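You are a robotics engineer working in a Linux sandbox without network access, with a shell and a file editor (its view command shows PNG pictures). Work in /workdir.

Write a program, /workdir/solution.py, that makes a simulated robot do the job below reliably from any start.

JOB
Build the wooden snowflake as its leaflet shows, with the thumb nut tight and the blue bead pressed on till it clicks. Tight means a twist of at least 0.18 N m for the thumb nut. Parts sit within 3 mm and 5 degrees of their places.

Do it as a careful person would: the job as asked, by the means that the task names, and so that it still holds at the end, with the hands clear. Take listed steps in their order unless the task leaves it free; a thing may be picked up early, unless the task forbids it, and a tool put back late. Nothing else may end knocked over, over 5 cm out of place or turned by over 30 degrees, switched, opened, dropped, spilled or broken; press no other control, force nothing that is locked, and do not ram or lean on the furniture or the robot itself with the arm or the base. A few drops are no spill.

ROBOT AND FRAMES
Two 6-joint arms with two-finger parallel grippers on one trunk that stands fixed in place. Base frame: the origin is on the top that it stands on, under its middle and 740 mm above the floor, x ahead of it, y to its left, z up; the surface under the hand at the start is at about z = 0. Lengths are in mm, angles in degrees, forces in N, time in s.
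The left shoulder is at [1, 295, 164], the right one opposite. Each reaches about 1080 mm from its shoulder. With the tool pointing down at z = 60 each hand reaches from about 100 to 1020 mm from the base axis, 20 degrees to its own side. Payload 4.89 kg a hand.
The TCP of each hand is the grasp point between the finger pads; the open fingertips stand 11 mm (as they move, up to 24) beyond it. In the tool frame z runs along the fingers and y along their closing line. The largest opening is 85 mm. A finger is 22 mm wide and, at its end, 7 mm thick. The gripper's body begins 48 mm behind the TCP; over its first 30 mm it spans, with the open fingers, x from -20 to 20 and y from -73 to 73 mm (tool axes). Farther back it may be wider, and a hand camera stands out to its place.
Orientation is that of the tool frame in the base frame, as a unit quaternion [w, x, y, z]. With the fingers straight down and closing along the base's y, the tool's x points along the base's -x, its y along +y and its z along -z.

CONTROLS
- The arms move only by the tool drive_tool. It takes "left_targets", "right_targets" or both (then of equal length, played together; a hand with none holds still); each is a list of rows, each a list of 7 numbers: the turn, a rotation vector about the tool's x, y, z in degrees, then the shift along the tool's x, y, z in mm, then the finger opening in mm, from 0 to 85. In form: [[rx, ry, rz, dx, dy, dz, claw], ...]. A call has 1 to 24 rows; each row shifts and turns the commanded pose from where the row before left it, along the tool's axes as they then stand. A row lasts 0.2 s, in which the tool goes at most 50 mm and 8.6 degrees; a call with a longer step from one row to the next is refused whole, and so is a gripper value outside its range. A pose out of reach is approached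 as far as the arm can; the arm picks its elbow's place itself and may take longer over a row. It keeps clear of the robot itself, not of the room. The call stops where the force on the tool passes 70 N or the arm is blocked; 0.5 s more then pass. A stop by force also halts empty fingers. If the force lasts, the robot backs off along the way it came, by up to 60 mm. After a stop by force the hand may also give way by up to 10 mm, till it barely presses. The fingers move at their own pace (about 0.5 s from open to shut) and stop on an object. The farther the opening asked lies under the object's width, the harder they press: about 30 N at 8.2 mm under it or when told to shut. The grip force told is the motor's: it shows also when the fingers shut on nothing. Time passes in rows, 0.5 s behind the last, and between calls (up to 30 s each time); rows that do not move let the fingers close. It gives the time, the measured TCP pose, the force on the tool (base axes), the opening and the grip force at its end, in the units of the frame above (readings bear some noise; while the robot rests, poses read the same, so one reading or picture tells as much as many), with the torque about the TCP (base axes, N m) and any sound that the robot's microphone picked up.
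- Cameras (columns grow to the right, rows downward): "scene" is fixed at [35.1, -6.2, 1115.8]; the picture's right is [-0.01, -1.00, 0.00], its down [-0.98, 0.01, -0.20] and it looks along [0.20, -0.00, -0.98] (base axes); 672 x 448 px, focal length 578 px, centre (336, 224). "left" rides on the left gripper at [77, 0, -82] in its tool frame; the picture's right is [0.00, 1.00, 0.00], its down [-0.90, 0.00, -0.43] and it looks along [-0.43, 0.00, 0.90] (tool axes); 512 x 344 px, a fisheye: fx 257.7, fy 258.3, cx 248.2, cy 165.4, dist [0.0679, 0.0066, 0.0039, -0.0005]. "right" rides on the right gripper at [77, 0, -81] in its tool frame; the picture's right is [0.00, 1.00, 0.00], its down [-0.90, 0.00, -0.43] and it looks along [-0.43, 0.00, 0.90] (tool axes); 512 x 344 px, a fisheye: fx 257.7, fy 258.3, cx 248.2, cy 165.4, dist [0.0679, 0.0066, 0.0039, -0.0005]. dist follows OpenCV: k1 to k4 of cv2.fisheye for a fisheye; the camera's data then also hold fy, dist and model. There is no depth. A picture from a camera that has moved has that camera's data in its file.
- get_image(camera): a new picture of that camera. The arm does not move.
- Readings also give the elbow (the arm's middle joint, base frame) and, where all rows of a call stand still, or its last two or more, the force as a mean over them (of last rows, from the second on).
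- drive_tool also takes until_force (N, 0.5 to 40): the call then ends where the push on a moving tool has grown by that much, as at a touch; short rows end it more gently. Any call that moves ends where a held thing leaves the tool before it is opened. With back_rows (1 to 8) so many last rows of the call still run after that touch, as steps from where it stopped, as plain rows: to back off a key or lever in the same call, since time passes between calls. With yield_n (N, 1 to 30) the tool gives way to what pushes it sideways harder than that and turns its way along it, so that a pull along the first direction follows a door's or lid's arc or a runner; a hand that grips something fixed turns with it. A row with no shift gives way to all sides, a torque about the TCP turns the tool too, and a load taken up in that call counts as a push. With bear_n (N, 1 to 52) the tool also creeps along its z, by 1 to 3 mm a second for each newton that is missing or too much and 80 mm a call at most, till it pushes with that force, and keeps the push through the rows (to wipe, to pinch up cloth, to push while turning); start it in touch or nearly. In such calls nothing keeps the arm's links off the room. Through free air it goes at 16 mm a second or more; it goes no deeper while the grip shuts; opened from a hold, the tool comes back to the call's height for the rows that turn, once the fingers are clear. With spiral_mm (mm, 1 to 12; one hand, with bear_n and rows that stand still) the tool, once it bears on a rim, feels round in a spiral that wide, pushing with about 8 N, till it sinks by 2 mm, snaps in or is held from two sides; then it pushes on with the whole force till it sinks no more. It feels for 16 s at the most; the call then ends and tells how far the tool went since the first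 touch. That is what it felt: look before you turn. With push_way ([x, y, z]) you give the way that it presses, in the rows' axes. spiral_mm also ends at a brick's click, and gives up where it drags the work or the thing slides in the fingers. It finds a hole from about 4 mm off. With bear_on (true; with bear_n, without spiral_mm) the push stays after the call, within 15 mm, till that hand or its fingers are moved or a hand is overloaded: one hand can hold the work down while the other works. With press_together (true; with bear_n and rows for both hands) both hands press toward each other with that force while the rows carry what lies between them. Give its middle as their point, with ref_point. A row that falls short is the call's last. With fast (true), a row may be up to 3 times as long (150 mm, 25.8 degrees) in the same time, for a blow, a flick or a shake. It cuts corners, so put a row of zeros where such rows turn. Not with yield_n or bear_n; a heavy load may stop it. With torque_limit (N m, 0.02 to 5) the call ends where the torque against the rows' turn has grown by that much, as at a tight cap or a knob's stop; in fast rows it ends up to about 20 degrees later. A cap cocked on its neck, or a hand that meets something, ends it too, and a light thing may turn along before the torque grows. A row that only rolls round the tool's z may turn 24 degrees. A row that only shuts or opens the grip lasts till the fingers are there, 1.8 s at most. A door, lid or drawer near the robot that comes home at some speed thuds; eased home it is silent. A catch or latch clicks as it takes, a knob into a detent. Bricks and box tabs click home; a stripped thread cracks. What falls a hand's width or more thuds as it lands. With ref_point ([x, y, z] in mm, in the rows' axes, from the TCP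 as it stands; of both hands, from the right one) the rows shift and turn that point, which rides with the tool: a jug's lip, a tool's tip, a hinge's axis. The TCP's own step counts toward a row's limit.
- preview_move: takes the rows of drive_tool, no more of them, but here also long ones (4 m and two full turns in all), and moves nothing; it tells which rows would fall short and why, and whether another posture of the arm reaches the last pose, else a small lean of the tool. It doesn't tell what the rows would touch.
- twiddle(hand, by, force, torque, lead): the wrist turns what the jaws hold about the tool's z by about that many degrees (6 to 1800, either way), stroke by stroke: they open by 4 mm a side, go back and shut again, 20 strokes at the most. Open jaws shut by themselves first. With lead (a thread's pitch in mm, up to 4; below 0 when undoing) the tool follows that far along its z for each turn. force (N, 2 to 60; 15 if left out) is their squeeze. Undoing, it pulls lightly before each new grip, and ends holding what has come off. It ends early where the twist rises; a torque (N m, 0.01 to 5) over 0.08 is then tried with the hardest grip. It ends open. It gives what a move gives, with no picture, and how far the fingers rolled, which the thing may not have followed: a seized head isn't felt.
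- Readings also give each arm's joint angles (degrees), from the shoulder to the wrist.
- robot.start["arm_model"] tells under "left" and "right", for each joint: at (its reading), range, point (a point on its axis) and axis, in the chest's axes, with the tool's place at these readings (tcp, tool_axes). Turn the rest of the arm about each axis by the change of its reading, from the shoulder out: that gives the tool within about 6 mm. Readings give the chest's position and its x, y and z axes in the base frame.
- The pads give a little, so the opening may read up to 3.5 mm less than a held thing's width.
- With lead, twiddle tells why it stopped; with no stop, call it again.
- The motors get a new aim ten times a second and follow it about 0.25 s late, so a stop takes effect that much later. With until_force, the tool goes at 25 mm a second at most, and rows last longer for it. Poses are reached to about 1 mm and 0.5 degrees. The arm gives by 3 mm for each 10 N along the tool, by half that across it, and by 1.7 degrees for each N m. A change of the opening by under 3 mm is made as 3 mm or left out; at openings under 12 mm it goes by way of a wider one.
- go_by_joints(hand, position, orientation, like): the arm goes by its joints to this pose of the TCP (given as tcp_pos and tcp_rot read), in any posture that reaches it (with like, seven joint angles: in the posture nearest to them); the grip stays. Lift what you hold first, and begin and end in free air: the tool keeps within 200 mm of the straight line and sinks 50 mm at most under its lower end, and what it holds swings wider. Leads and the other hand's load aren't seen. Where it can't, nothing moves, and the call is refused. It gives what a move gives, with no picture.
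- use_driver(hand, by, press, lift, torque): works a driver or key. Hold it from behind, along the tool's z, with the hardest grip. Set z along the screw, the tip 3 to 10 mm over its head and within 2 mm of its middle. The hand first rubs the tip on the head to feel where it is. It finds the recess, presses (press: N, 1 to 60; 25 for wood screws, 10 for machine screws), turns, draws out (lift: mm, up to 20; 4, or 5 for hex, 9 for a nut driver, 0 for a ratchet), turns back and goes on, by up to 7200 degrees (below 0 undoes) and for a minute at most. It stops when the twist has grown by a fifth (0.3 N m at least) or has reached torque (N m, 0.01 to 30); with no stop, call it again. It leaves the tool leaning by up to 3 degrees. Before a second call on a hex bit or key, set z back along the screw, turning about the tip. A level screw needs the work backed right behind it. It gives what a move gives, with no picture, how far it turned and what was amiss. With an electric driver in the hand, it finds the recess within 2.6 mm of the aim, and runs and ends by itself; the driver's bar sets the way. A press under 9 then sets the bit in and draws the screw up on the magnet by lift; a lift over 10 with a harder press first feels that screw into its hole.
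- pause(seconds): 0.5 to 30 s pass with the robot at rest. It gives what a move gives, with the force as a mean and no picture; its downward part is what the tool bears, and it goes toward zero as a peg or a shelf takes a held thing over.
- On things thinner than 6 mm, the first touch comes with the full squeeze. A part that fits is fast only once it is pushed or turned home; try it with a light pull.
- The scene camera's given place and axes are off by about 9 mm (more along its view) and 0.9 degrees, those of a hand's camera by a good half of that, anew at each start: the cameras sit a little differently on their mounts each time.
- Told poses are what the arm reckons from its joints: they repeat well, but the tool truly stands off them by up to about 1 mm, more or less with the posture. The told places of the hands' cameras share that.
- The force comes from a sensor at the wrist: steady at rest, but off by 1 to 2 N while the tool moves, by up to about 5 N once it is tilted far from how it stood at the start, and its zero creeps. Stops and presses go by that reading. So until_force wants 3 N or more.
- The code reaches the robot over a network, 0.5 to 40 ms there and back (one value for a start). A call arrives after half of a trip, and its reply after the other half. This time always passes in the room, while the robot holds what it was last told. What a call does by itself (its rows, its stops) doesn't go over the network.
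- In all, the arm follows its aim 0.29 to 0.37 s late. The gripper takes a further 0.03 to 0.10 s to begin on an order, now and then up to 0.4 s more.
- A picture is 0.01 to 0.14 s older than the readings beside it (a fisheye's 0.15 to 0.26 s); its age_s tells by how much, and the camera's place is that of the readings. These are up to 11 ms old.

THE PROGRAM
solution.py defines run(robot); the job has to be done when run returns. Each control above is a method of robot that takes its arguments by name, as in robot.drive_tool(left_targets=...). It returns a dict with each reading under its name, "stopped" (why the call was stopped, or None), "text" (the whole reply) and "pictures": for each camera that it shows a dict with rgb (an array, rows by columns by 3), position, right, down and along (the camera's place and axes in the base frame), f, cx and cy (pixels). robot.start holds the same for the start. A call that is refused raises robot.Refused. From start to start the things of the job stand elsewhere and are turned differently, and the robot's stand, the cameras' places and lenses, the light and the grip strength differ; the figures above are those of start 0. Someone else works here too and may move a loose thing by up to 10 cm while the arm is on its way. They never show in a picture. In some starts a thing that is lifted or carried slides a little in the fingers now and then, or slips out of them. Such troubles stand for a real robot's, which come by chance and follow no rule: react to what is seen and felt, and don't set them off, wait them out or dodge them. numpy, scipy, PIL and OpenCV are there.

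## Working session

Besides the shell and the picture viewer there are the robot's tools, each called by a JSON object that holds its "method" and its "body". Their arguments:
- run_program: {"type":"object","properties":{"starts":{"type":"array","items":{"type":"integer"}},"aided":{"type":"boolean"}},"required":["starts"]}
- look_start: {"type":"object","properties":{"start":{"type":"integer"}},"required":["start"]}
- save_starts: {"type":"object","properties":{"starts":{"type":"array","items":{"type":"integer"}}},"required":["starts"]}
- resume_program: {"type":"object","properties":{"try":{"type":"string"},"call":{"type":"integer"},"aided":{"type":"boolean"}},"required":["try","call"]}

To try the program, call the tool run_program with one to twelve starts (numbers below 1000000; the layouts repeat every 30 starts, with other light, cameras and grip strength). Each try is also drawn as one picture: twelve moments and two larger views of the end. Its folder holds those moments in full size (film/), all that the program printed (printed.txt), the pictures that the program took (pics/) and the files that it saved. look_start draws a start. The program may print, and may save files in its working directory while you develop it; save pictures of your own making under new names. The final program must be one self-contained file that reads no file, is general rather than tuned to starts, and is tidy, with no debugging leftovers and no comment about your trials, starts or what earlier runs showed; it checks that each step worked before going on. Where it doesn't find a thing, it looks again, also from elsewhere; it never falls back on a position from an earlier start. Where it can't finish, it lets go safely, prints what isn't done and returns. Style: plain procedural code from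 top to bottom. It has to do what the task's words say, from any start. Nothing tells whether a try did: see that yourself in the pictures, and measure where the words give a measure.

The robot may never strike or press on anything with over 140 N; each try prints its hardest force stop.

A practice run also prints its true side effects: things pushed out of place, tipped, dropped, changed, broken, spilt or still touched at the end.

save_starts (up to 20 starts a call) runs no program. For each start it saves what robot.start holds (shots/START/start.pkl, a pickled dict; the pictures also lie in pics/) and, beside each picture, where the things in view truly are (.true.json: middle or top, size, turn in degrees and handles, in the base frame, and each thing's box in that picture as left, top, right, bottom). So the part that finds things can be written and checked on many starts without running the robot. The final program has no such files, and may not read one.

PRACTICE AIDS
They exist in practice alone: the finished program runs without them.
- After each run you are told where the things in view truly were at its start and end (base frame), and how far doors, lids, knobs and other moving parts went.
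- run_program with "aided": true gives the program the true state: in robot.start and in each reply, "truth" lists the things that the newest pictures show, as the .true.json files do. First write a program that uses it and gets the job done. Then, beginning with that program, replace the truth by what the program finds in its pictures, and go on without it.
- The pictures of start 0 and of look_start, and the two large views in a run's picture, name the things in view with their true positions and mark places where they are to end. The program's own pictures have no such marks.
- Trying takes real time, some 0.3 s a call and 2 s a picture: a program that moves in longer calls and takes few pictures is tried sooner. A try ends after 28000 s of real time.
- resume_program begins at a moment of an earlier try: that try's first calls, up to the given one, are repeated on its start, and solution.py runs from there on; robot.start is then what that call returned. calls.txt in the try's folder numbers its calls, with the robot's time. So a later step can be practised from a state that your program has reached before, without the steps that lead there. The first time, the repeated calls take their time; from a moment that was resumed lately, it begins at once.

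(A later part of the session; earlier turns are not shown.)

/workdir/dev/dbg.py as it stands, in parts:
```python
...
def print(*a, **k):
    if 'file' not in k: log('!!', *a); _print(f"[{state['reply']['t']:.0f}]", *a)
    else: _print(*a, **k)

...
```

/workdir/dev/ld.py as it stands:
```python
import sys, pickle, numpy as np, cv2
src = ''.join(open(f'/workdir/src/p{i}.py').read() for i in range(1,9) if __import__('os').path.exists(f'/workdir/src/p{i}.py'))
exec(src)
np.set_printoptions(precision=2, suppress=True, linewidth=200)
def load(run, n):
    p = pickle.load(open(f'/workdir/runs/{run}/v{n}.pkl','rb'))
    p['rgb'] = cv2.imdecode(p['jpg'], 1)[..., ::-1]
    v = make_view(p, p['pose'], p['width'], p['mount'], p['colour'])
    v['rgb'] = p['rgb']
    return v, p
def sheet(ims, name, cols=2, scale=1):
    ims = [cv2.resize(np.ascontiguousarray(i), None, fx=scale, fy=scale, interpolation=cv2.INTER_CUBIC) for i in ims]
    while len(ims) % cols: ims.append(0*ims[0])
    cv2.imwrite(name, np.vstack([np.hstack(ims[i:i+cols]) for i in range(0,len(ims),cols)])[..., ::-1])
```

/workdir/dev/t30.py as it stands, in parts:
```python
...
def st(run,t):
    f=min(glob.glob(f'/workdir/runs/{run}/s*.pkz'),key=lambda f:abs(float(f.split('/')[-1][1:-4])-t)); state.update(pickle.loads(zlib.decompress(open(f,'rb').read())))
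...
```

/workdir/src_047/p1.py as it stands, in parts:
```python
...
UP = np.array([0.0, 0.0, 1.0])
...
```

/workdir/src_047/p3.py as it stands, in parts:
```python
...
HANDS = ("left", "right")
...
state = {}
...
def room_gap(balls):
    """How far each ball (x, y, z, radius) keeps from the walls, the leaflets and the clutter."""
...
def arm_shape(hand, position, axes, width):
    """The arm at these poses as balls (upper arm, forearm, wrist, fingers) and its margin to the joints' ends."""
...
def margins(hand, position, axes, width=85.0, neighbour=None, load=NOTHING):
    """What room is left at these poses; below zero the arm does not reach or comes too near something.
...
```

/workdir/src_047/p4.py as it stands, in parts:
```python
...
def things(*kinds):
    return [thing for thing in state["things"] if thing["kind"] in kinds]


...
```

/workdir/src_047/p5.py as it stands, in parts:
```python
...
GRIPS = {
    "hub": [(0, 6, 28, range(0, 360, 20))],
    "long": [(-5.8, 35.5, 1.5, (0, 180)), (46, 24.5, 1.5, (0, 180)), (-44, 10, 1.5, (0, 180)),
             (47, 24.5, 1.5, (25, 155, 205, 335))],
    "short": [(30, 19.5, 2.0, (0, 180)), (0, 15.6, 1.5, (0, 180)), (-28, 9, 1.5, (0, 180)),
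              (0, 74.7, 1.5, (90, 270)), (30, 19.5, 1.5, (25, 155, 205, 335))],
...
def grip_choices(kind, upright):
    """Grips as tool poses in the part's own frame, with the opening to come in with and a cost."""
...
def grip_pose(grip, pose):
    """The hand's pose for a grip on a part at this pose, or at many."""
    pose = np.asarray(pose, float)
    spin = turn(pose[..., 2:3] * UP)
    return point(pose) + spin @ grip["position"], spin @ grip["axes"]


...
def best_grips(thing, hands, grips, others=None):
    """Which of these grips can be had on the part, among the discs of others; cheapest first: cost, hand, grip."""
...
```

```bash
cd /workdir && cat src/p7.py src/p8.py; sed -n 300,400p runs/047_start83/log.txt
```

```text
def arm_poses():
    """Where the fitted arms lie, by their pockets, from as many views as it takes."""
    poses, hand = {}, nearest_hand(hub_pose())
    for roll in (None, -90, 90, 0):
        view = find_flake(hand, roll)
        for pocket in state["filled"] - set(poses):
            kind = pocket_kind(pocket)
            full, visible, fitting = fit_outline(view, kind, pocket_pose(hub_pose(), pocket, PLAY),
                                                 keep=outside_hub(kind), reaches=(5, 4, 3, 2, 1.5))
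            if visible > 0.8 and fitting > 0.8:
                poses[pocket] = full[:3]
        if len(poses) == len(state["filled"]):
            return poses
    raise Setback("an arm is not seen in its pocket")


def head_grips(kind):
    return [grip for grip in grip_choices(kind, False)
            if grip["along"] > 20 and grip["open"] < grip["width"] + 10 and abs(grip["axes"][2, 1]) < 0.1]


def straddle(hand, grip, pose):
    """Sets the open fingers down on both sides of a fitted arm's head."""
    position, axes = grip_pose(grip, pose)
    travel(hand, (position + (CARRY + 5) * UP, axes), grip["open"])
    settle(hand, (position + 16 * UP, axes))
    if not lower_to(hand, position[2], 7):
        raise Setback("the fingers came down on an arm")


def true_up():
    """Pushes home the fitted arms that have crept outwards; tells whether there were none."""
    poses = arm_poses()
    errors = {pocket: point(pocket_pose(hub_pose(), pocket)) - point(pose) for pocket, pose in poses.items()}
    out = {pocket: -error @ heading(poses[pocket][2]) for pocket, error in errors.items()}
    crept = sorted((pocket for pocket in out if out[pocket] > 1.6), key=out.get)
    for pocket in sorted(crept[-4:]):
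        options = []
        for hand, grip in itertools.product(HANDS, head_grips(pocket_kind(pocket))):
            pose = grip_pose(grip, poses[pocket])
            if approach_room(hand, *pose, grip["open"], footprints(the_hub())) > 0:
                options.append((effort(hand, *pose) + grip["cost"], hand, grip))
        if not options:
            raise OutOfReach("an arm that has crept out cannot be reached")
        _, hand, grip = min(options, key=lambda option: option[0])
        straddle(hand, grip, poses[pocket])
        set_fingers(hand, grip["width"] - 4)
        shift(hand, (0.3 - out[pocket]) * heading(poses[pocket][2]))
        set_fingers(hand, grip["open"])
        shift(hand, 42 * UP)
    return not crept


# ---------------------------------------------------------------- cover, nut and bead

ABOVE_STUD = STUD_TOP + 8
TOP = {"cover": 16, "nut": 12, "bead": 18}
REST = {"cover": 12, "nut": 33.5, "bead": 43}    # how far down the stud each goes by its own weight
TIGHT = 0.29    # N m: well over what is asked, well under where the fingers slip


def stud_poses(hand, grip):
    """The poses over the stud at which this hand can both look and set a round part on, handiest first."""
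    poses = point(hub_pose()) + np.arange(0, 360, 10.0)[:, None] * UP
    positions, axes = grip_pose(grip, poses)
    room = np.minimum(clearance(hand, positions + 12 * UP, axes, 85.0),
                      clearance(hand, positions + ABOVE_STUD * UP - 45 * axes[..., 0], axes, grip["open"]))
    cost = effort(hand, positions, axes) + 15 * np.maximum(15 - room, 0)
    return poses[room > 2][np.argsort(cost[room > 2])]


def fetch(kind):
    """Does one thing towards holding this round part ready for the stud; returns the hand once it does."""
    if not clear_site():
        return None
    thing = min(things(kind), key=lambda t: apart(t["pose"], hub_pose()))
    hands = [hand for hand in HANDS if len(stud_poses(hand, grip_choices(kind, True)[0]))]
    options = best_grips(thing, hands, grip_choices(kind, True))
    if not options:
        move_aside([thing], hands)
        return None
    _, hand, grip = options[0]
    take(hand, thing, grip)
    return hand


def hold_over_stud(hand):
    """Checks the held round part and the hub in one picture, and brings the part to just above the stud."""
    kind = state["held"]["kind"]
    yaw = stud_poses(hand, state["held"])[0][2]
    position, axes = carrying_pose([*hub_pose()[:2], yaw], ABOVE_STUD)
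    travel(hand, (position - 45 * axes[:, 0], axes))
    view = look(hand)
    pose, height = held_pose()
    if kind == "bead":
        full, fitting = fit_bead(view, kind, pose, height)[0], 1    # the pads' reflections fray its silhouette
    else:
        full, _, fitting = fit_outline(view, "hole", pose, height + TOP[kind], reaches=(6, 4, 2.5, 2))
    if fitting < 0.6 or apart(full, pose) > 2:
        raise Setback(f"the {kind} has shifted in the fingers")
    note_grip(np.r_[full[:2], pose[2]], height)
    shape = project(view, posed(point(OUTLINE[kind]), [*pose, height + FACE[kind], 0, 0]))
    track_hub(view, shape.astype(np.float32))
    settle(hand, carrying_pose([*hub_pose()[:2], yaw], STUD_TOP + 4), tolerance=0.6)
    if not holding(hand, state["held"]["width"]):
        raise Setback(f"the {kind} slipped out")


def sink(hand, height, force):
    """Lowers the held part to this height, or till it resists; returns the height it got to."""
    lower_to(hand, measured(hand)[0][2] - held_pose()[1] + height, force)
    return held_pose()[1]


def thread_on(kind):
    """Does one thing towards having a round part on the stud; tells whether it is there now.

    Where the part catches on the stud's tip it is tried again a little to each side.
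    """
    hand = fetch(kind)
    if not hand:
        return False
    hold_over_stud(hand)
    position, axes = state["aim"][hand]
    state["clicked"] = False
    for offset in (0 * UP, *point(circle(0.9, 5)), *point(circle(1.8, 8))):
        if offset.any():
            shift(hand, (position[2] - state["aim"][hand][0][2]) * UP)
            settle(hand, (position + offset, axes), tolerance=0.6)
        if any(sink(hand, REST[kind] + 0.3, force) < REST[kind] + 1.8 for force in (6, 10)):
            state["loose"][kind] = 0
            let_go()
            return True
    raise Setback(f"the {kind} does not go over the stud")


def turning_poses(hand, angles, height):
    """The hand upright over the stud, rolled clockwise by these angles from the middle of the wrist's range."""
    return as_poses(hand, np.array([[*hub_pose()[:2], height, 0, 0, 2 * SIDE[hand] * angle] for angle in angles]))


def choose_hold():
    """The hand to turn the nut and its stroke, and the pocket and grip by which the other stops the snowflake."""
    angles, options = np.arange(-150, 151, 15.0), []
    for hand, pocket, grip in itertools.product(HANDS, range(0, 16, 2), head_grips("long")):
        pose = grip_pose(grip, pocket_pose(hub_pose(), pocket, PLAY))
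        room = approach_room(other(hand), *pose, grip["open"], footprints(the_hub()))
        if room > 2:
            free = np.minimum(*(clearance(hand, *turning_poses(hand, angles, z), 45.0, pose) for z in (54, 100)))
            for stroke, in ndimage.find_objects(ndimage.label(free > 5)[0]):
                worth = np.ptp(angles[stroke]) + 4 * min(room, 15) + 4 * min(np.median(free[stroke]), 50)
                worth -= grip["cost"] / 4 + state["random"].uniform(0, 60 * state["tries"])
                options.append((worth, hand, angles[stroke][[0, -1]], pocket, grip))
    options = [option for option in options if np.ptp(option[2]) >= 90]
    if not options:
        raise OutOfReach("the hands cannot both work at the snowflake")
    return max(options, key=lambda option: option[0])[1:]


def wrist_angle(hand):
    return SIDE[hand] * wrist_roll(hand, *state["aim"][hand])


def roll_to(hand, angle, step, **options):
    """Rolls the tool on the spot to this clockwise angle of the wrist."""
    (position, axes), by = state["aim"][hand], angle - wrist_angle(hand)
    angles = np.linspace(0, by, int(abs(by) / step) + 2)[1:]
    return drive(hand, [(position, axes @ turn(a * UP)) for a in angles], **options)


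def turn_nut(hand, stroke):
    """One stroke on the nut, from open fingers to open fingers; tells whether the nut is tight.

    The fingers bear down a little, which keeps the hub from riding about and shaking its arms loose.
    """
    width, height = GRIPS["nut"][0][1], 57.5
    roll_to(hand, stroke[0], 20)
    positions, axes = turning_poses(hand, stroke[:1], height)
    settle(hand, (positions[0], axes[0]), tolerance=0.7)
    pause()
    idle = reading(hand, "moment")[2]
    set_fingers(hand, width - SQUEEZE)
    if not holding(hand, width):
        raise Setback("the fingers missed the nut")
    if not state["snug"]:
        shift(hand, -3 * UP)
        state["snug"] = not roll_to(hand, stroke[1], 10, torque_limit=0.1)
    twist = 0
    while state["snug"] and twist < TIGHT and wrist_angle(hand) < stroke[1]:
        position, axes = state["aim"][hand]
        drive(hand, [(position, axes @ turn(2.5 * UP))] * 4)
        twist = reading(hand, "moment")[2] - idle
        state["slack turns"] = 0 if twist > 0.1 else state["slack turns"] + 1
        state["snug"] = state["slack turns"] % 14 < 13
    shift(hand, (measured(hand)[0][2] - state["aim"][hand][0][2]) * UP, width + 12)
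    return twist >= TIGHT


def tighten_nut():
    """Screws the nut down by a few strokes, with the other hand as a stop; tells whether it is tight."""
    if not true_up():
        return False
    hand, stroke, pocket, grip = choose_hold()
    find_flake(other(hand))
    straddle(other(hand), grip, pocket_pose(hub_pose(), pocket, PLAY))
    (high,), (axes,) = turning_poses(hand, stroke[:1], 100)
    follow(hand, (high, axes), 60)
    track_hub(look(hand))
    settle(hand, (point(hub_pose(), 80), axes), GRIPS["nut"][0][1] + 12)
    if not lower_to(hand, 57.5, 7):
        raise Setback("the fingers came down on the nut")
    tight = any(turn_nut(hand, stroke) for _ in range(int(1300 / np.ptp(stroke))))
    shift(hand, 45 * UP)
    park(hand)
    shift(other(hand), 42 * UP)
    return tight


def press_bead():
    """Presses the bead straight home with the shut fingers, harder step by step, till it clicks."""
    grip = grip_choices("bead", True)[0]
    hands = [hand for hand in (nearest_hand(hub_pose()), *HANDS) if len(stud_poses(hand, grip))]
    if not hands:
        raise OutOfReach("the bead cannot be reached")
    hand = hands[0]
    find_flake(hand)
    axes = grip_pose(grip, stud_poses(hand, grip)[0])[1]
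    top = REST["bead"] + TOP["bead"] + fingertip(0)
    travel(hand, (point(hub_pose(), top + 25), axes), 0)
    settle(hand, (point(hub_pose(), top + 6), axes))
    if lower_to(hand, top - 6, 5):
        state["loose"]["bead"] = 1
        raise Setback("the bead is not on the stud")
    idle = reading(hand, "ft_force")
    for _ in range(12):
        force = reading(hand, "ft_force") - idle
        if state["clicked"] or force[2] > 52 or not shift(hand, 0.1 * point(force) - 2.5 * UP):
            break
    shift(hand, (top + 25 - state["aim"][hand][0][2]) * UP)
    if not state["clicked"]:
        raise Setback("the bead has not clicked")


# ---------------------------------------------------------------- the job

def begin(robot):
    start = robot.start
    state.update({"robot": robot, "reply": start, "random": np.random.default_rng(0),
                  "tries": 0, "knocks": 0, "caution": 0, "leeway": 0, "snags": NOWHERE,
                  "loose": dict(COUNT), "filled": set(), "held": None, "looks": 0, "rolled": 0 * UP,
                  "views": [], "first views": [],
                  "astray": False, "snug": False, "slack turns": 0, "clicked": False})
    for name in ("aim", "width", "mount", "colour", "camera", "parking"):
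        state[name] = {}
    for hand in HANDS:
        picture, (position, axes) = start["pictures"][hand], measured(hand)
        state["aim"][hand], state["width"][hand] = (position, axes), 85.0
        state["mount"][hand], state["colour"][hand] = np.zeros(6), mat_colour(picture["rgb"])
        view = make_view(picture, (position, axes), opening(hand), np.zeros(6), state["colour"][hand])
        state["camera"][hand] = (view["position"] - position) @ axes, axes.T @ view["axes"]
        state["first views"].append({**view, "hand": hand})
    survey()


def withdraw():
    """Sets down what is still held and takes both hands clear of the work."""
    if state["held"]:
        sink(state["held"]["hand"], 0.3, 6)
        let_go()
    recover()
    for hand in HANDS:
        park(hand)


def run(robot):
    begin(robot)
    to_do = ["long arms", "short arms", "cover", "thumb nut", "bead", "last check"]
    try:
        for hand in HANDS:
            attempt(calibrate, hand)
        survey()
        attempt(gather)
        state["site"] = choose_site()

        for kind in ARMS:
            for _ in range(COUNT[kind]):
                attempt(fit_arm, kind)
            to_do.remove(f"{kind} arms")
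        attempt(true_up)

        attempt(thread_on, "cover")
        to_do.remove("cover")

        attempt(thread_on, "nut")
        attempt(tighten_nut)
        to_do.remove("thumb nut")

        attempt(thread_on, "bead")
        attempt(press_bead)
        to_do.remove("bead")

        attempt(true_up)
        print("The snowflake is built.")
    except (Setback, robot.Refused) as trouble:
        print(f"Stopping, because {trouble}. Not done: {', '.join(to_do)}.")
    try:
        withdraw()
    except (Setback, robot.Refused) as trouble:
        print(f"The hands are not parked, because {trouble}.")
[978]   fit 91 flake d [-0.28  0.12] 1.26 z -0.0 [0. 0.] vis 0.95 fit 0.86 736
[978]   fit 91 hub d [ 0.01 -0.34] -0.77 z 0.0 [ 0. -0.] vis 1.0 fit 1.0 80
[978] hub 91 [346.32 -66.68  34.26]
[978] obs 91 right [279. -31. 271.] seen  list bh
[985]   fit 92 flake d [-0.03  0.23] 1.3 z -0.0 [ 0. -0.] vis 0.96 fit 0.85 736
[985]   fit 92 hub d [-0.12 -0.27] -0.73 z 0.0 [0. 0.] vis 1.0 fit 1.0 80
[985] hub 92 [346.22 -66.8   34.3 ]
[985] obs 92 right [ 383. -133.  271.] seen  list bh
[985] RAD [346.22 -66.8   34.3 ] 0.0/0.1 0.7/-0.2 0.2/-0.1 -0.0/-0.2 0.1/-0.3 0.1/-0.5 0.7/-0.2 0.5/-0.5 -0.1/-0.7 -0.8/-0.4 -0.7/-0.2 -0.5/-0.1 -0.1/-0.4 -0.2/0.2 0.2/0.1 0.1/0.1
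[985] hold left [-150.  150.] 12 220
[992]   fit 93 flake d [0.11 0.28] 1.3 z -0.0 [ 0. -0.] vis 0.96 fit 0.85 736
[992]   fit 93 hub d [-0.12 -0.26] -0.77 z 0.0 [0. 0.] vis 1.0 fit 1.0 80
[992] hub 93 [346.21 -66.78  34.3 ]
[992] obs 93 right [ 383. -133.  271.] seen  list bh
[1003]   fit 94 flake d [1.02 1.34] 0.19 z -0.0 [ 0. -0.] vis 0.72 fit 0.77 736
[1003]   fit 94 hub d [-0.01 -0.35] -0.93 z 0.0 [-0. -0.] vis 0.88 fit 1.0 80
[1003] hub 94 [346.48 -65.39  34.49]
[1022]   stroke False False left -150.2 39.7 [347.7 -65.6  55.5] [-0.2 -0.7  0. ] 0.02 [ 1.   0.4 -0.2]
[1040]   stroke False False left -150.1 39.7 [346.1 -65.   56.1] [-0.2 -0.2  0.2] 0.0 [ 1.1  0.6 -0.2]
[1058]   stroke False False left -150.0 39.2 [346.3 -65.4  56.2] [-0.2  0.   0.2] 0.0 [ 1.   0.8 -0.2]
[1067]   drive left [347.3 -66.3  56.8] [-0.7 -0.4 -0.1] ['stopped in row 8 (left hand): the torque grew by the amount asked; the commanded pose is now the measured one']
[1069]   step left 96.1 27.5 [347.3 -66.2  56.8] [-0.4 -0.1 -0.3] 0.05 [ 1.3  0.5 -0.6]
[1070]   step left 93.4 27.5 [347.3 -66.2  56.8] [-0.7 -0.6  0.4] 0.03 [ 1.4  0.1 -0.5]
[1072]   step left 91.1 27.5 [347.5 -66.1  56.8] [0.  0.1 0.3] 0.18 [ 0.1  0.  -0.8]
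[1073]   step left 88.9 27.5 [347.6 -66.1  56.8] [-0.2 -0.1  0.2] 0.2 [ 0.3 -0.2 -0.6]
[1075]   step left 86.3 27.5 [347.7 -66.2  56.9] [ 0.6 -0.4 -0.1] 0.22 [-0.2 -0.2 -0.6]
[1076]   step left 83.9 27.5 [347.7 -66.1  56.9] [ 2.1  0.2 -0.4] 0.31 [-1.1 -0.4 -0.5]
[1077]   stroke True True left 83.4 39.7 [347.3 -66.3  56.8] [-0.8 -0.6 -0.2] -0.01 [ 1.4  0.2 -0.3]
[1084] !! thread_on: no bead part can be reached
[1088] !! thread_on: no bead part can be reached
[1088] !! thread_on: no bead part can be reached
[1088] !! thread_on: no bead part can be reached
[1094] obs 95 right [ 636. -368.  171.] seen b list bh
[1094] plan right 4 [[659.0, -271.0, 124.0], [619.0, -294.0, 124.0], [594.0, -338.0, 82.0], [697.0, -246.0, 56.0]]
[1114] took right bead [ 707.32 -235.64   12.97] cost 200 w 17.6 30.6 [-10.27  -8.77  25.2 ]
[1122] put [ 510.   -225.      9.63]
[1163] obs 96 right [ 480. -265.  183.] seen b list bh
[1169] took right bead [ 510.62 -225.8     9.85] cost 0 w 17.6 28.8 [ 0.38  0.29 25.4 ]
[1173]   bead 97 [0.68 0.08] (0.82060724, 0.4737489883238533)
[1173]   fit 97 flake d [ 0.38 -1.99] -3.06 z -0.0 [0. 0.] vis 0.53 fit 0.74 726
[1173]   fit 97 hub d [-0.16 -0.15] -0.9 z 0.0 [ 0. -0.] vis 0.7 fit 1.0 80
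[1173] hub 97 [347.86 -67.03  31.43]
[1176]   step right 3.4 17.6 [347.5 -66.1  69.3] [ 1.2 -1.1  0. ] 0.01 [-0.5 -0.6  0.1]
[1176]   sink 43.9 [-0.11  0.8 ] right 3.4 17.6 [347.5 -66.1  69.3] [ 1.2 -1.1  0. ] 0.01 [-0.5 -0.6  0.1]
[1181]   fit 98 flake d [0.08 0.02] 1.41 z -0.0 [ 0. -0.] vis 0.95 fit 0.87 736
[1181]   fit 98 hub d [0.06 0.33] -0.74 z 0.0 [-0.  0.] vis 1.0 fit 1.0 80
[1181] hub 98 [347.8  -66.66  31.41]
[1181] obs 98 right [274. -90. 272.] seen  list h
[1186]   drive right [348.1 -66.4  85.1] [ 0.9 -0.8  0.2] ["stopped in row 4 (right hand): the force on the tool changed by as much as was asked; the commanded pose now lies on the row's line, as far along as the tool got"]
[1186]   step right 33.7 0.0 [348.1 -66.4  85.1] [ 0.9 -0.8  0.2] 0.0 [-0.5 -0.7 -0.2]
[1188]   drive right [348.4 -66.2  83.6] [-0.8 -2.3 14.8] ['heard: snap']
[1189]   pressed right 33.7 0.0 [347.3 -66.7 109.6] [ 0.2 -1.  -0.7] -0.01 [-0.6 -0.7  0. ]
[1192]   fit 99 flake d [-0.07 -0.2 ] 1.39 z -0.0 [ 0. -0.] vis 0.96 fit 0.89 736
[1192]   fit 99 hub d [0.19 0.32] -0.62 z 0.0 [-0. -0.] vis 1.0 fit 1.0 80
[1192] hub 99 [347.82 -66.49  31.39]
[1192] obs 99 right [274. -50. 272.] seen  list h
[1198]   fit 100 flake d [-0.15 -0.66] 1.4 z -0.0 [0. 0.] vis 0.96 fit 0.88 736
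[1198]   fit 100 hub d [0.17 0.34] -0.54 z 0.0 [-0. -0.] vis 1.0 fit 1.0 80
[1198] hub 100 [348.   -66.76  31.4 ]
[1198] obs 100 right [ 387. -132.  270.] seen  list h
[1198] RAD [348.   -66.76  31.4 ] -0.1/-0.3 -0.0/0.0 -0.1/-0.0 0.2/0.0 0.3/-0.0 1.6/-0.1 1.7/-0.1 1.2/-0.1 1.4/-0.4 0.6/-0.0 0.1/-0.2 0.5/-0.3 -0.2/-0.0 -0.1/-0.3 -0.3/-0.5 0.1/-0.2
[1212]   fit 101 flake d [-0.23 -0.38] 1.42 z -0.0 [0. 0.] vis 0.96 fit 0.91 736
[1212]   fit 101 hub d [0.1 0.4] -0.6 z 0.0 [-0.  0.] vis 1.0 fit 1.0 80
[1212] hub 101 [347.86 -66.81  31.42]
[1212] obs 101 right [ 387. -133.  272.] seen  list h
[1215]   fit 102 flake d [-0.1 -0.4] 1.43 z -0.0 [0. 0.] vis 0.96 fit 0.91 736
[1215]   fit 102 hub d [0.1  0.39] -0.62 z 0.0 [-0.  0.] vis 1.0 fit 1.0 80
[1215] hub 102 [347.85 -66.82  31.43]
[1215] obs 102 right [ 387. -133.  272.] seen  list h
[1222]   fit 103 flake d [ 0.11 -0.09] 1.43 z -0.0 [0. 0.] vis 0.96 fit 0.91 736
[1222]   fit 103 hub d [0.2  0.33] -0.49 z 0.0 [ 0. -0.] vis 1.0 fit 1.0 80
[1222] hub 103 [347.99 -66.46  31.43]
[1222] obs 103 right [309.  -3. 272.] seen  list h
[1222] RAD [347.99 -66.46  31.43] -0.5/-1.0 -0.6/-0.4 -0.6/-0.5 -0.1/-0.0 -0.1/0.0 1.2/0.2 0.5/0.8 1.2/0.4 1.7/0.2 1.2/0.3 0.8/0.0 1.1/-0.1 0.2/0.0 0.2/-0.6 -0.2/-0.9 -0.1/-0.8
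[1236]   fit 104 flake d [-0.52 -0.49] 1.47 z -0.0 [0. 0.] vis 0.96 fit 0.89 736
[1236]   fit 104 hub d [0.22 0.41] -0.58 z 0.0 [-0.  0.] vis 1.0 fit 1.0 80
[1236] hub 104 [347.75 -66.68  31.47]
[1236] obs 104 right [ 283. -107.  272.] seen  list h
[1241]   fit 105 flake d [-0.24 -0.71] 1.46 z -0.0 [0. 0.] vis 0.96 fit 0.89 736
[1241]   fit 105 hub d [0.15 0.39] -0.44 z 0.0 [-0.  0.] vis 1.0 fit 1.0 80
[1241] hub 105 [347.83 -67.    31.46]
[1241] obs 105 right [ 387. -132.  272.] seen  list h
[1241] RAD [347.83 -67.    31.46] -0.1/-0.4 -0.0/-0.1 -0.1/-0.1 0.3/0.0 0.4/-0.2 1.6/-0.2 0.6/0.1 1.2/-0.2 -0.1/0.4 0.5/-0.1 -0.0/-0.3 0.3/-0.2 -0.3/0.0 -0.3/-0.2 -0.5/-0.5 -0.1/-0.3
[1254]   fit 106 flake d [-0.07 -0.21] 1.46 z -0.0 [0. 0.] vis 0.95 fit 0.9 736
[1254]   fit 106 hub d [0.37 0.3 ] -0.56 z 0.0 [-0.  0.] vis 1.0 fit 1.0 80
[1254] hub 106 [348.03 -66.77  31.46]
[1254] obs 106 right [ 369. -141.  272.] seen  list h
[1258]   fit 107 flake d [-0.3  -0.53] 1.46 z -0.0 [0. 0.] vis 0.96 fit 0.9 736
[1258]   fit 107 hub d [0.32 0.3 ] -0.61 z 0.0 [0. 0.] vis 1.0 fit 1.0 80
[1258] hub 107 [348.16 -66.95  31.46]
[1258] obs 107 right [ 387. -133.  271.] seen  list h
[1265]   fit 108 flake d [-0.39 -0.18] 1.46 z -0.0 [0. 0.] vis 0.96 fit 0.9 736
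[1265]   fit 108 hub d [0.36 0.26] -0.51 z 0.0 [ 0. -0.] vis 1.0 fit 1.0 80
[1265] hub 108 [348.09 -66.89  31.46]
[1265] obs 108 right [309.  -4. 271.] seen  list h
[1265] RAD [348.09 -66.89  31.46] -0.3/-0.4 -0.1/-0.0 -0.1/-0.1 0.4/0.2 0.5/-0.0 0.4/0.2 0.8/0.3 1.5/-0.1 0.3/0.0 0.9/-0.1 0.4/-0.4 0.6/-0.3 0.1/-0.2 -0.3/-0.3 -0.5/-0.6 -0.4/-0.3
[1265] !! The snowflake is built.
```

```bash
cd /workdir && ls runs/047_start83 | head -30; ls runs | tail -5; cat dev/t30.py; cat dev/dbg.py | head -120
```

```text
calls.txt
film
film.png
log.txt
pics
printed.txt
s00025.9.pkz
s00055.4.pkz
s00096.0.pkz
s00243.3.pkz
s00273.0.pkz
s00298.0.pkz
s00325.7.pkz
s00356.5.pkz
s00405.4.pkz
s00466.1.pkz
s00512.8.pkz
s00536.3.pkz
s00560.3.pkz
s00580.3.pkz
s00602.2.pkz
s00633.9.pkz
s00668.3.pkz
s00723.6.pkz
s00782.6.pkz
s00791.5.pkz
s00816.8.pkz
s00838.1.pkz
s01083.8.pkz
s01178.2.pkz
047_start90
047_start91
047_start92
047_start93
047_start94
exec(open('/workdir/dev/ld.py').read())
import zlib,glob
def st(run,t):
    f=min(glob.glob(f'/workdir/runs/{run}/s*.pkz'),key=lambda f:abs(float(f.split('/')[-1][1:-4])-t)); state.update(pickle.loads(zlib.decompress(open(f,'rb').read())))
if __name__=='__main__':
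  st('025_start8',657); allowed=lambda *a: True
  t=things('short')[0]
  for lee,c in ((8,0),(16,0),(16,7),(32,7)):
    state.update(leeway=lee,caution=c)
    print(lee,c,[(h[0],g['along'],g['twist'],g['lean'],g['tilt'],g['open']) for _,h,g in best_grips(t,HANDS,grip_choices('short',False))][:12])


# ======================= development aids
import sys, pickle, time as _time
np.set_printoptions(legacy='1.25', precision=2, suppress=True, linewidth=200)
_log = open('log.txt', 'w')
def log(*a):
    print(f"[{state['reply']['t']:.0f}]", *a, file=_log, flush=True)
_pics = [0]
def _wrap(name, show):
    f = globals()[name]
    def g(*a, **k):
        r = f(*a, **k); show(r, *a, **k); return r
    g.__name__ = name; globals()[name] = g
_mv = make_view
def make_view(picture, pose, width, mount, colour):
    v = _mv(picture, pose, width, mount, colour); _pics[0] += 1; v['n'] = _pics[0]
    p = {k: x for k, x in picture.items() if k != 'rgb'}
    pickle.dump(dict(p, jpg=cv2.imencode('.png', picture['rgb'][..., ::-1])[1], pose=pose, width=width, mount=mount, colour=colour,
                     things=state.get('things', []), held=state['held'], filled=state['filled']), open(f'v{_pics[0]}.pkl', 'wb'))
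    return v
_wrap('observe', lambda r, v: log('obs', v['n'], v['hand'], v['position'].round(), 'seen', ''.join(t['kind'][0] for t in r), 'list', ''.join(sorted(t['kind'][0] for t in state['things']))))
_wrap('calibrate', lambda r, h: log('calib', h, state['mount'][h], hub_pose()))
_wrap('choose_site', lambda r: log('site', r, hub_pose(), {k: v for k, v in state['room'].items() if k != 'clutter'}))
_wrap('take', lambda r, h, t, g: log('took', h, t['kind'], t['pose'], 'cost', g['cost'], 'w', opening(h), reading(h, 'gripper_force'), state['held']['position']))
_wrap('put_down', lambda r, p: log('put', p))
_wrap('plan', lambda r, h, g, w: len(r) > 2 and log('plan', h, len(r), r[:, :3].round().tolist()))
_wrap('track_hub', lambda r, v, *a: log('hub', v['n'], hub_pose()))
_fo = fit_outline
def fit_outline(view, kind, pose, height=None, slack=1e-3, keep=None, reaches=(5, 3, 2, 1.5)):
    r = _fo(view, kind, pose, height, slack, keep, reaches)
    if kind == "hole": keep = np.ones(1)
    if keep is not None and sys._getframe(1).f_code.co_name != "arm_poses":
        d = (point(r[0]) - point(pose)) @ turn(pose[2] * UP)
        log('  fit', view['n'], kind, 'd', d[:2], round(r[0][2] - pose[2], 2), 'z', round(r[0][3] - (height or 12), 2), r[0][4:], 'vis', round(r[1], 2), 'fit', round(r[2], 2), keep.sum())
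    return r
_lu = line_up
def line_up(hand, pose):
    t = state['reply']['t']; _lu(hand, pose); now = held_pose()[0]; te = TENON[state['held']['kind']]
    log('  lineup', round(state['reply']['t'] - t, 1), ((point(now) + te * heading(now[2]) - point(pose) - te * heading(pose[2])) @ turn(pose[2] * UP))[:2], round(wrap(now[2] - pose[2]), 2))
_wrap('seat_arm', lambda r, h, k: log('SEATED', h, k))
_dr = drive
def drive(hand, poses, width=None, **o):
    r = _dr(hand, poses, width, **o)
    x = [l[:200] for l in state['reply']['text'].split('\n') if not l.startswith(('left_', 'right_', 'chest', 't:', 'head pan')) and 'joints allow' not in l]
    if x or not r: log('  drive', hand, measured(hand)[0], reading(hand, 'ft_force'), x)
    return r
_print = print
def print(*a, **k):
    if 'file' not in k: log('!!', *a); _print(f"[{state['reply']['t']:.0f}]", *a)
    else: _print(*a, **k)

import zlib
def dump_state(*a):
    d = {k: v for k, v in state.items() if k not in ('robot', 'reply', 'views', 'first views')}
    open(f"s{state['reply']['t']:07.1f}.pkz", 'wb').write(zlib.compress(pickle.dumps(d)))
_wrap('attempt', dump_state)
def restore(robot, blob):
    import base64
    state.update(pickle.loads(zlib.decompress(base64.b64decode(blob))))
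    state.update({'robot': robot, 'reply': robot.start, 'views': [], 'first views': [], 'lost': state['lost'] or []})
def _show(hand, tag): log('  '+tag, hand, wrist_roll(hand, *measured(hand)).round(1), opening(hand), measured(hand)[0], reading(hand, 'ft_force'), reading(hand, 'moment')[2], reading(other(hand), 'ft_force'))
_wrap('turn_nut', lambda r, h, s: _show(h, f'stroke {r} {state["snug"]}'))
_wrap('choose_hold', lambda r: log('hold', r[0], r[1], r[2], r[3]['cost']))
_wrap('sink', lambda r, h, z, f: _show(h, f'sink {r:.1f} {held_pose()[0][:2] - hub_pose()[:2]}'))
def _radii(r):
    log('RAD', hub_pose(), ' '.join('%.1f/%.1f' % tuple(((point(r[k]) - point(pocket_pose(hub_pose(), k))) @ turn(r[k][2] * UP))[:2]) for k in sorted(r)))
_wrap('arm_poses', _radii)
_fb = fit_bead
def fit_bead(view, kind, pose, base=0.0):
    r = _fb(view, kind, pose, base)
    if base: log('  bead', view['n'], r[0][:2] - pose[:2], r[1:])
    return r
_dr2 = drive
def drive(hand, poses, width=None, **o):
    r = _dr2(hand, poses, width, **o)
    if state.get('snug') and len(poses) == 4 and reading(hand, 'gripper_force') > 6 and measured(hand)[0][2] > 45: _show(hand, 'step')
    return r
def _truth(tag):
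    t = state['reply'].get('truth')
    if t: log(tag, [(x.get('name'), x.get('middle') or x.get('top')) for x in t if 'arm' not in str(x.get('name'))])
_wrap('press_bead', lambda r: _show(nearest_hand(hub_pose()), 'pressed'))
_ls = least_squares
def least_squares(*a, **k):
    r = _ls(*a, **k)
    if 'loss' in k: log('  strays', np.abs(r.x[10:]).max().round(2), np.percentile(np.abs(r.fun), 85).round(2))
    return r
_wrap('detect_faces', lambda r, vs, k, p: log('FACES', [v['n'] for v in vs], p, sorted({(*(a['pose'] / 4).round() .astype(int) * 4, *(a['tops'] / 2).round().astype(int) * 2) for a in r}, key=lambda a: -a[3] - a[4])[:4]))
_wrap('detect_bars', lambda r, vs, p, t: log('BARS', [v['n'] for v in vs], p, r))
_wrap('pick', lambda r, h, t, g, *a: 'release' in g or a and log('picked', h, t['pose'], {k: g[k] for k in ('along', 'twist', 'lean', 'open')}, g['position'], opening(h)))
_wrap('roll_over', lambda r, a, w: log('ROLLED', a['pose'], state['rolled']))
```

{"method": "look_start", "body": {"start": 83}}

```text
t: 0.0
left_tcp_pos: [474.7, -2.8, 281.5]
left_tcp_rot: [-0.001, -0.001, 1.0, 0.0]
left_ft_force: [0.0, 0.0, 0.0]
left_moment: [0.0, 0.0, 0.0]
left_gripper_width: 85.3
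left_gripper_force: 0.0
left_joint angles: [32.5, 12.1, 0.0, 86.1, 98.1, 90.0, 32.5]
left_elbow: [131.0, 366.0, 580.0]
right_tcp_pos: [339.4, -446.8, 303.6]
right_tcp_rot: [0.0, -0.001, 1.0, 0.0]
right_ft_force: [0.0, 0.0, 0.0]
right_moment: [0.0, 0.0, 0.0]
right_gripper_width: 85.3
right_gripper_force: 0.1
right_joint angles: [-34.0, -35.1, 0.0, 120.1, 85.1, 90.0, -34.1]
right_elbow: [-137.9, -277.8, 512.0]
chest position: [-0.1, 0.0, 164.0]
chest axes: [[1.0, 0.0004, 0.0], [-0.0004, 1.0, 0.0], [0.0, 0.0, 1.0]]
pictures: runs/048_start83/pics/000_scene.png, runs/048_start83/pics/000_right.png, runs/048_start83/pics/000_left.png
```

View /workdir/runs/047_start83/film.png

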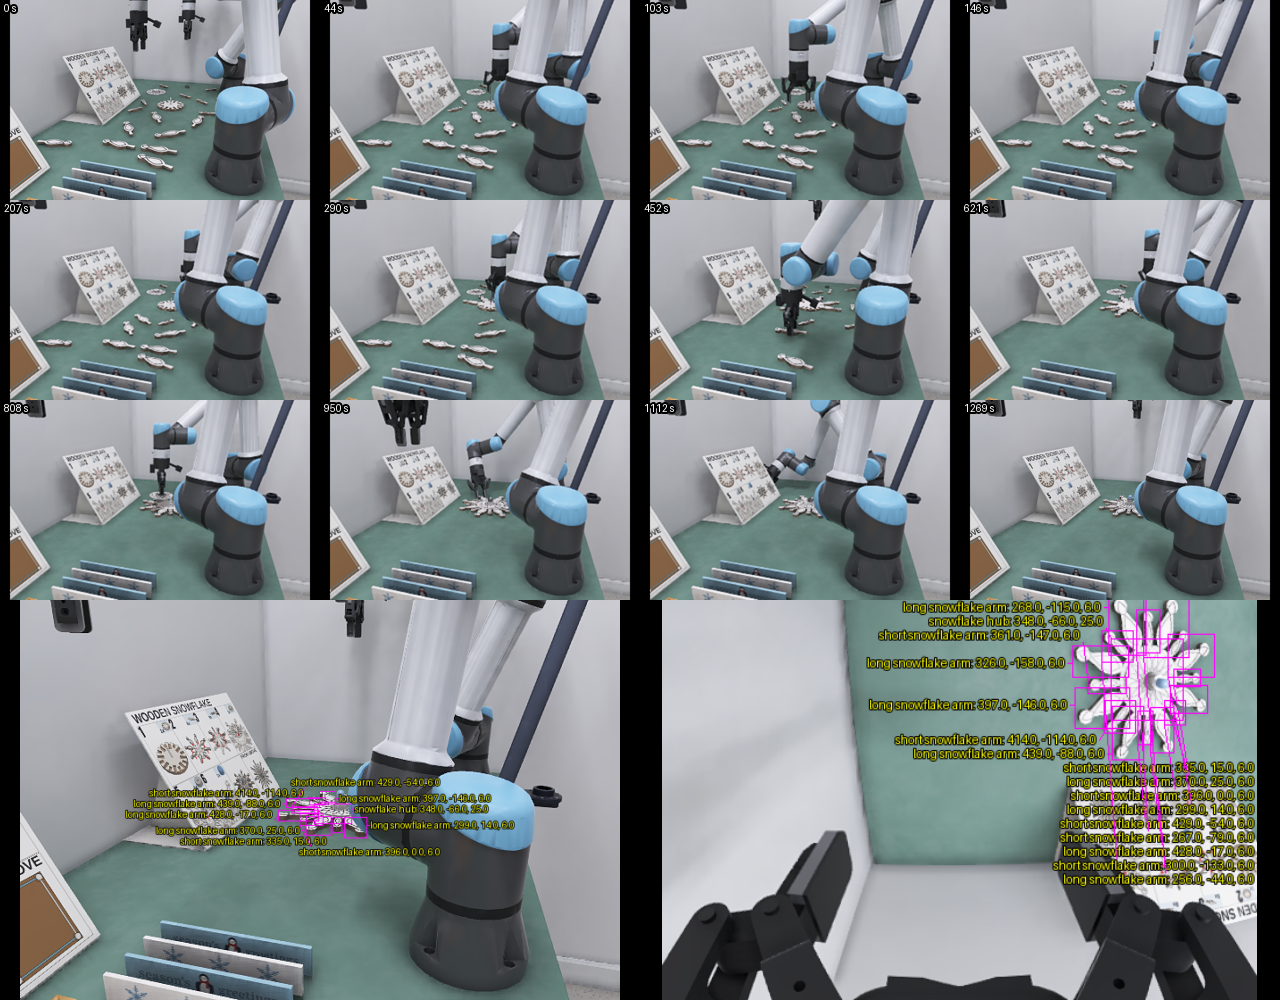

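View /workdir/runs/048_start83/pics/000_scene.png

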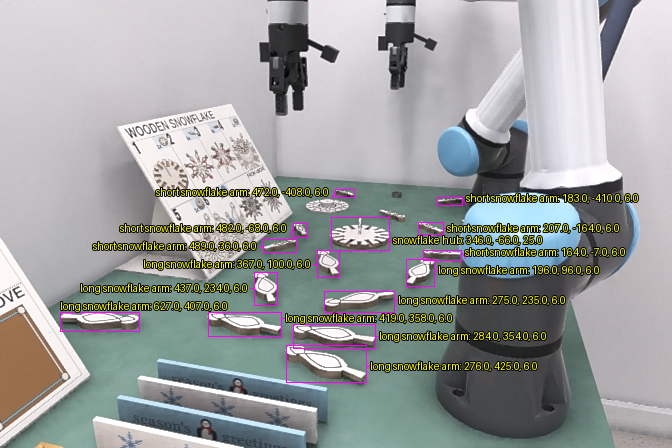

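```bash
cd /workdir && cat > /tmp/b83.py <<'E'
import sys; sys.argv=['x']
__name__='x'
exec(open('/workdir/dev/t30.py').read())
st('047_start83',1083.8)
print({k:v for k,v in state['room'].items() if k!='clutter'}, [(t['kind'],t['pose']) for t in state['things']])
t=things('bead')[0]
allowed=lambda *a: True
for lee in (0,8,16,24,32,40):
    state.update(leeway=lee,caution=0)
    o=best_grips(t,HANDS,grip_choices('bead',False))
    print(lee,[(h[0],g['twist'],g['lean'],g['open']) for _,h,g in o][:12])
state['leeway']=0
res=[]
for g in grip_choices('bead',False):
  for h in HANDS:
    p,a=grip_pose(g,t['pose'])
    m=np.minimum(*(margins(h,p+r*UP,a,g['open']) for r in (0,40)))
    res.append((m.min(),h,g['twist'],g['lean'],g['open'],m.round()))
for r in sorted(res,key=lambda r:-r[0])[:10]: print(r)
E
python /tmp/b83.py; grep -n site runs/047_start83/log.txt | head -3; cat runs/047_start83/printed.txt | tail -40
```

```text
{'back': np.float64(742.5), 'right': np.float64(-587.5), 'leaflets': [(np.float64(507.5), np.float64(-1302.5), np.float64(-587.5)), (np.float64(547.5), np.float64(-197.5), np.float64(227.5)), (np.float64(546.5), np.float64(522.5), np.float64(1097.5))]} [('hub', array([346.48, -65.39,  34.49])), ('bead', array([ 707.32, -235.64,   12.97]))]
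0 []
8 []
16 []
24 []
32 [('r', 220, 50, 32), ('r', 220, 50, 26)]
40 [('r', 220, 50, 32), ('r', 220, 50, 26), ('r', 200, 50, 32), ('r', 200, 50, 26), ('l', 200, 50, 32), ('l', 200, 50, 26)]
(np.float64(-6.655027222759031), 'right', 220, 50, 32, array([ -7., 124., 213., 151.,  17.]))
(np.float64(-6.655027222759031), 'right', 220, 50, 26, array([ -7., 124., 213., 151.,  17.]))
(np.float64(-8.958003180939073), 'left', 200, 50, 32, array([ -9.,  59., 259.,  65.,  17.]))
(np.float64(-8.958003180939073), 'right', 200, 50, 32, array([ -9.,  77., 199., 145.,  17.]))
(np.float64(-8.958003180939073), 'left', 200, 50, 26, array([ -9.,  59., 259.,  65.,  17.]))
(np.float64(-8.958003180939073), 'right', 200, 50, 26, array([ -9.,  77., 199., 145.,  17.]))
(np.float64(-12.606590006460351), 'right', 220, 40, 32, array([-13., 162., 223., 147.,  26.]))
(np.float64(-12.606590006460351), 'right', 220, 40, 26, array([-13., 162., 223., 147.,  26.]))
(np.float64(-14.336953636911545), 'left', 200, 40, 32, array([-14.,  54., 259.,  75.,  26.]))
(np.float64(-14.336953636911545), 'right', 200, 40, 32, array([-14.,  86., 210., 143.,  26.]))
23:[96] site [345.81 -66.68  34.81] [345.81 -66.68  34.81] {'back': 737.5, 'right': -587.5, 'leaflets': [(502.5, -1302.5, -587.5), (545.5, -197.5, 232.5), (542.5, 522.5, 1097.5)]}
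[419] fit_arm: the fingers missed the long part
[1084] thread_on: no bead part can be reached
[1088] thread_on: no bead part can be reached
[1088] thread_on: no bead part can be reached
[1088] thread_on: no bead part can be reached
[1265] The snowflake is built.
```

```bash
cd /workdir && cat >> /tmp/b83.py <<'E'
print('---')
GRIPS['bead']=[(0,18,1.5,range(0,360,5))]
LEANS=(0,-15,15,-30,30,40,50,55)
res=[]
for g in grip_choices('bead',False):
  for h in HANDS:
    p,a=grip_pose(g,t['pose'])
    m=np.minimum(*(margins(h,p+r*UP,a,g['open']) for r in (0,40)))
    res.append((m.min(),h,g['twist'],g['lean'],g['open'],m.round()))
for r in sorted(res,key=lambda r:-r[0])[:14]: print(r)
g=[g for g in grip_choices('bead',False) if g['twist']==220 and g['lean']==50][0]
p,a=grip_pose(g,t['pose'])
for r in (0,40):
  sh=arm_shape('right',p+r*UP,a,32)
  print([room_gap(x).round() for x in sh[:4]])
E
python /tmp/b83.py | sed -n '/---/,$p'; grep -h 'bead' runs/0*_start23/log.txt runs/0*_start53/log.txt | grep -E 'took|!!'; grep -l 'can be reached' runs/0[234]*/log.txt | xargs grep -c 'can be reached'
```

```text
---
(np.float64(7.116238191312959), 'right', 210, 55, 32, array([  7., 118., 201., 150.,  12.]))
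(np.float64(7.116238191312959), 'right', 210, 55, 26, array([  7., 118., 201., 150.,  12.]))
(np.float64(4.060041866410359), 'right', 210, 50, 32, array([  4., 125., 205., 148.,  17.]))
(np.float64(4.060041866410359), 'right', 210, 50, 26, array([  4., 125., 205., 148.,  17.]))
(np.float64(2.8655257318436043), 'right', 215, 55, 32, array([  3., 118., 205., 152.,  12.]))
(np.float64(2.8655257318436043), 'right', 215, 55, 26, array([  3., 118., 205., 152.,  12.]))
(np.float64(0.29979093255988687), 'right', 205, 55, 32, array([  0.,  93., 198., 148.,  12.]))
(np.float64(0.29979093255988687), 'right', 205, 55, 26, array([  0.,  93., 198., 148.,  12.]))
(np.float64(-0.1360535976891697), 'right', 215, 50, 32, array([ -0., 136., 209., 150.,  17.]))
(np.float64(-0.1360535976891697), 'right', 215, 50, 26, array([ -0., 136., 209., 150.,  17.]))
(np.float64(-2.4588675554588804), 'right', 205, 50, 32, array([ -2., 100., 202., 147.,  17.]))
(np.float64(-2.4588675554588804), 'right', 205, 50, 26, array([ -2., 100., 202., 147.,  17.]))
(np.float64(-2.6769591525778367), 'right', 210, 40, 32, array([ -3., 133., 215., 145.,  26.]))
(np.float64(-2.6769591525778367), 'right', 210, 40, 26, array([ -3., 133., 215., 145.,  26.]))
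[array([174., 252., 242., 234., 226., 218., 211., 203., 195.]), array([ 86., 143., 201.,  75.,  71.,  67.,  63.,  59.,  55.,  51.]), array([ 33.,  79., 124., 166., 156., 113., 100.,  82.,  63.,  45.,  28.,  52.,  31.,  46.,   7.]), array([18., 25., 30., 11., 15., 14.])]
[array([174., 252., 243., 236., 229., 222., 215., 209., 202.]), array([ 93., 150., 207.,  81.,  76.,  71.,  66.,  61.,  56.,  51.]), array([ 33.,  79., 124., 170., 156., 113., 100.,  82.,  63.,  45.,  28.,  52.,  31.,  46.,   7.]), array([18., 25., 30., 11., 15., 14.])]
[1012] took right bead [ 705.79 -235.78    0.  ] cost 200 w 18.0 30.2 [-10.39  -8.56  25.2 ]
[1032] took right bead [ 496.08 -214.69    1.37] cost 0 w 18.0 27.4 [ 0.12  0.12 25.6 ]
[1058] !! press_bead: the bead has not clicked
[1073] !! press_bead: the bead has not clicked
runs/025_start7/log.txt:1
runs/025_start8/log.txt:6
runs/031_start8/log.txt:11
runs/032_start8/log.txt:11
runs/033_start8/log.txt:2
runs/034_start8/log.txt:2
runs/035_start8/log.txt:2
runs/036_start27/log.txt:1
runs/036_start38/log.txt:4
runs/044_start52/log.txt:1
runs/047_start83/log.txt:4
runs/047_start87/log.txt:1
```

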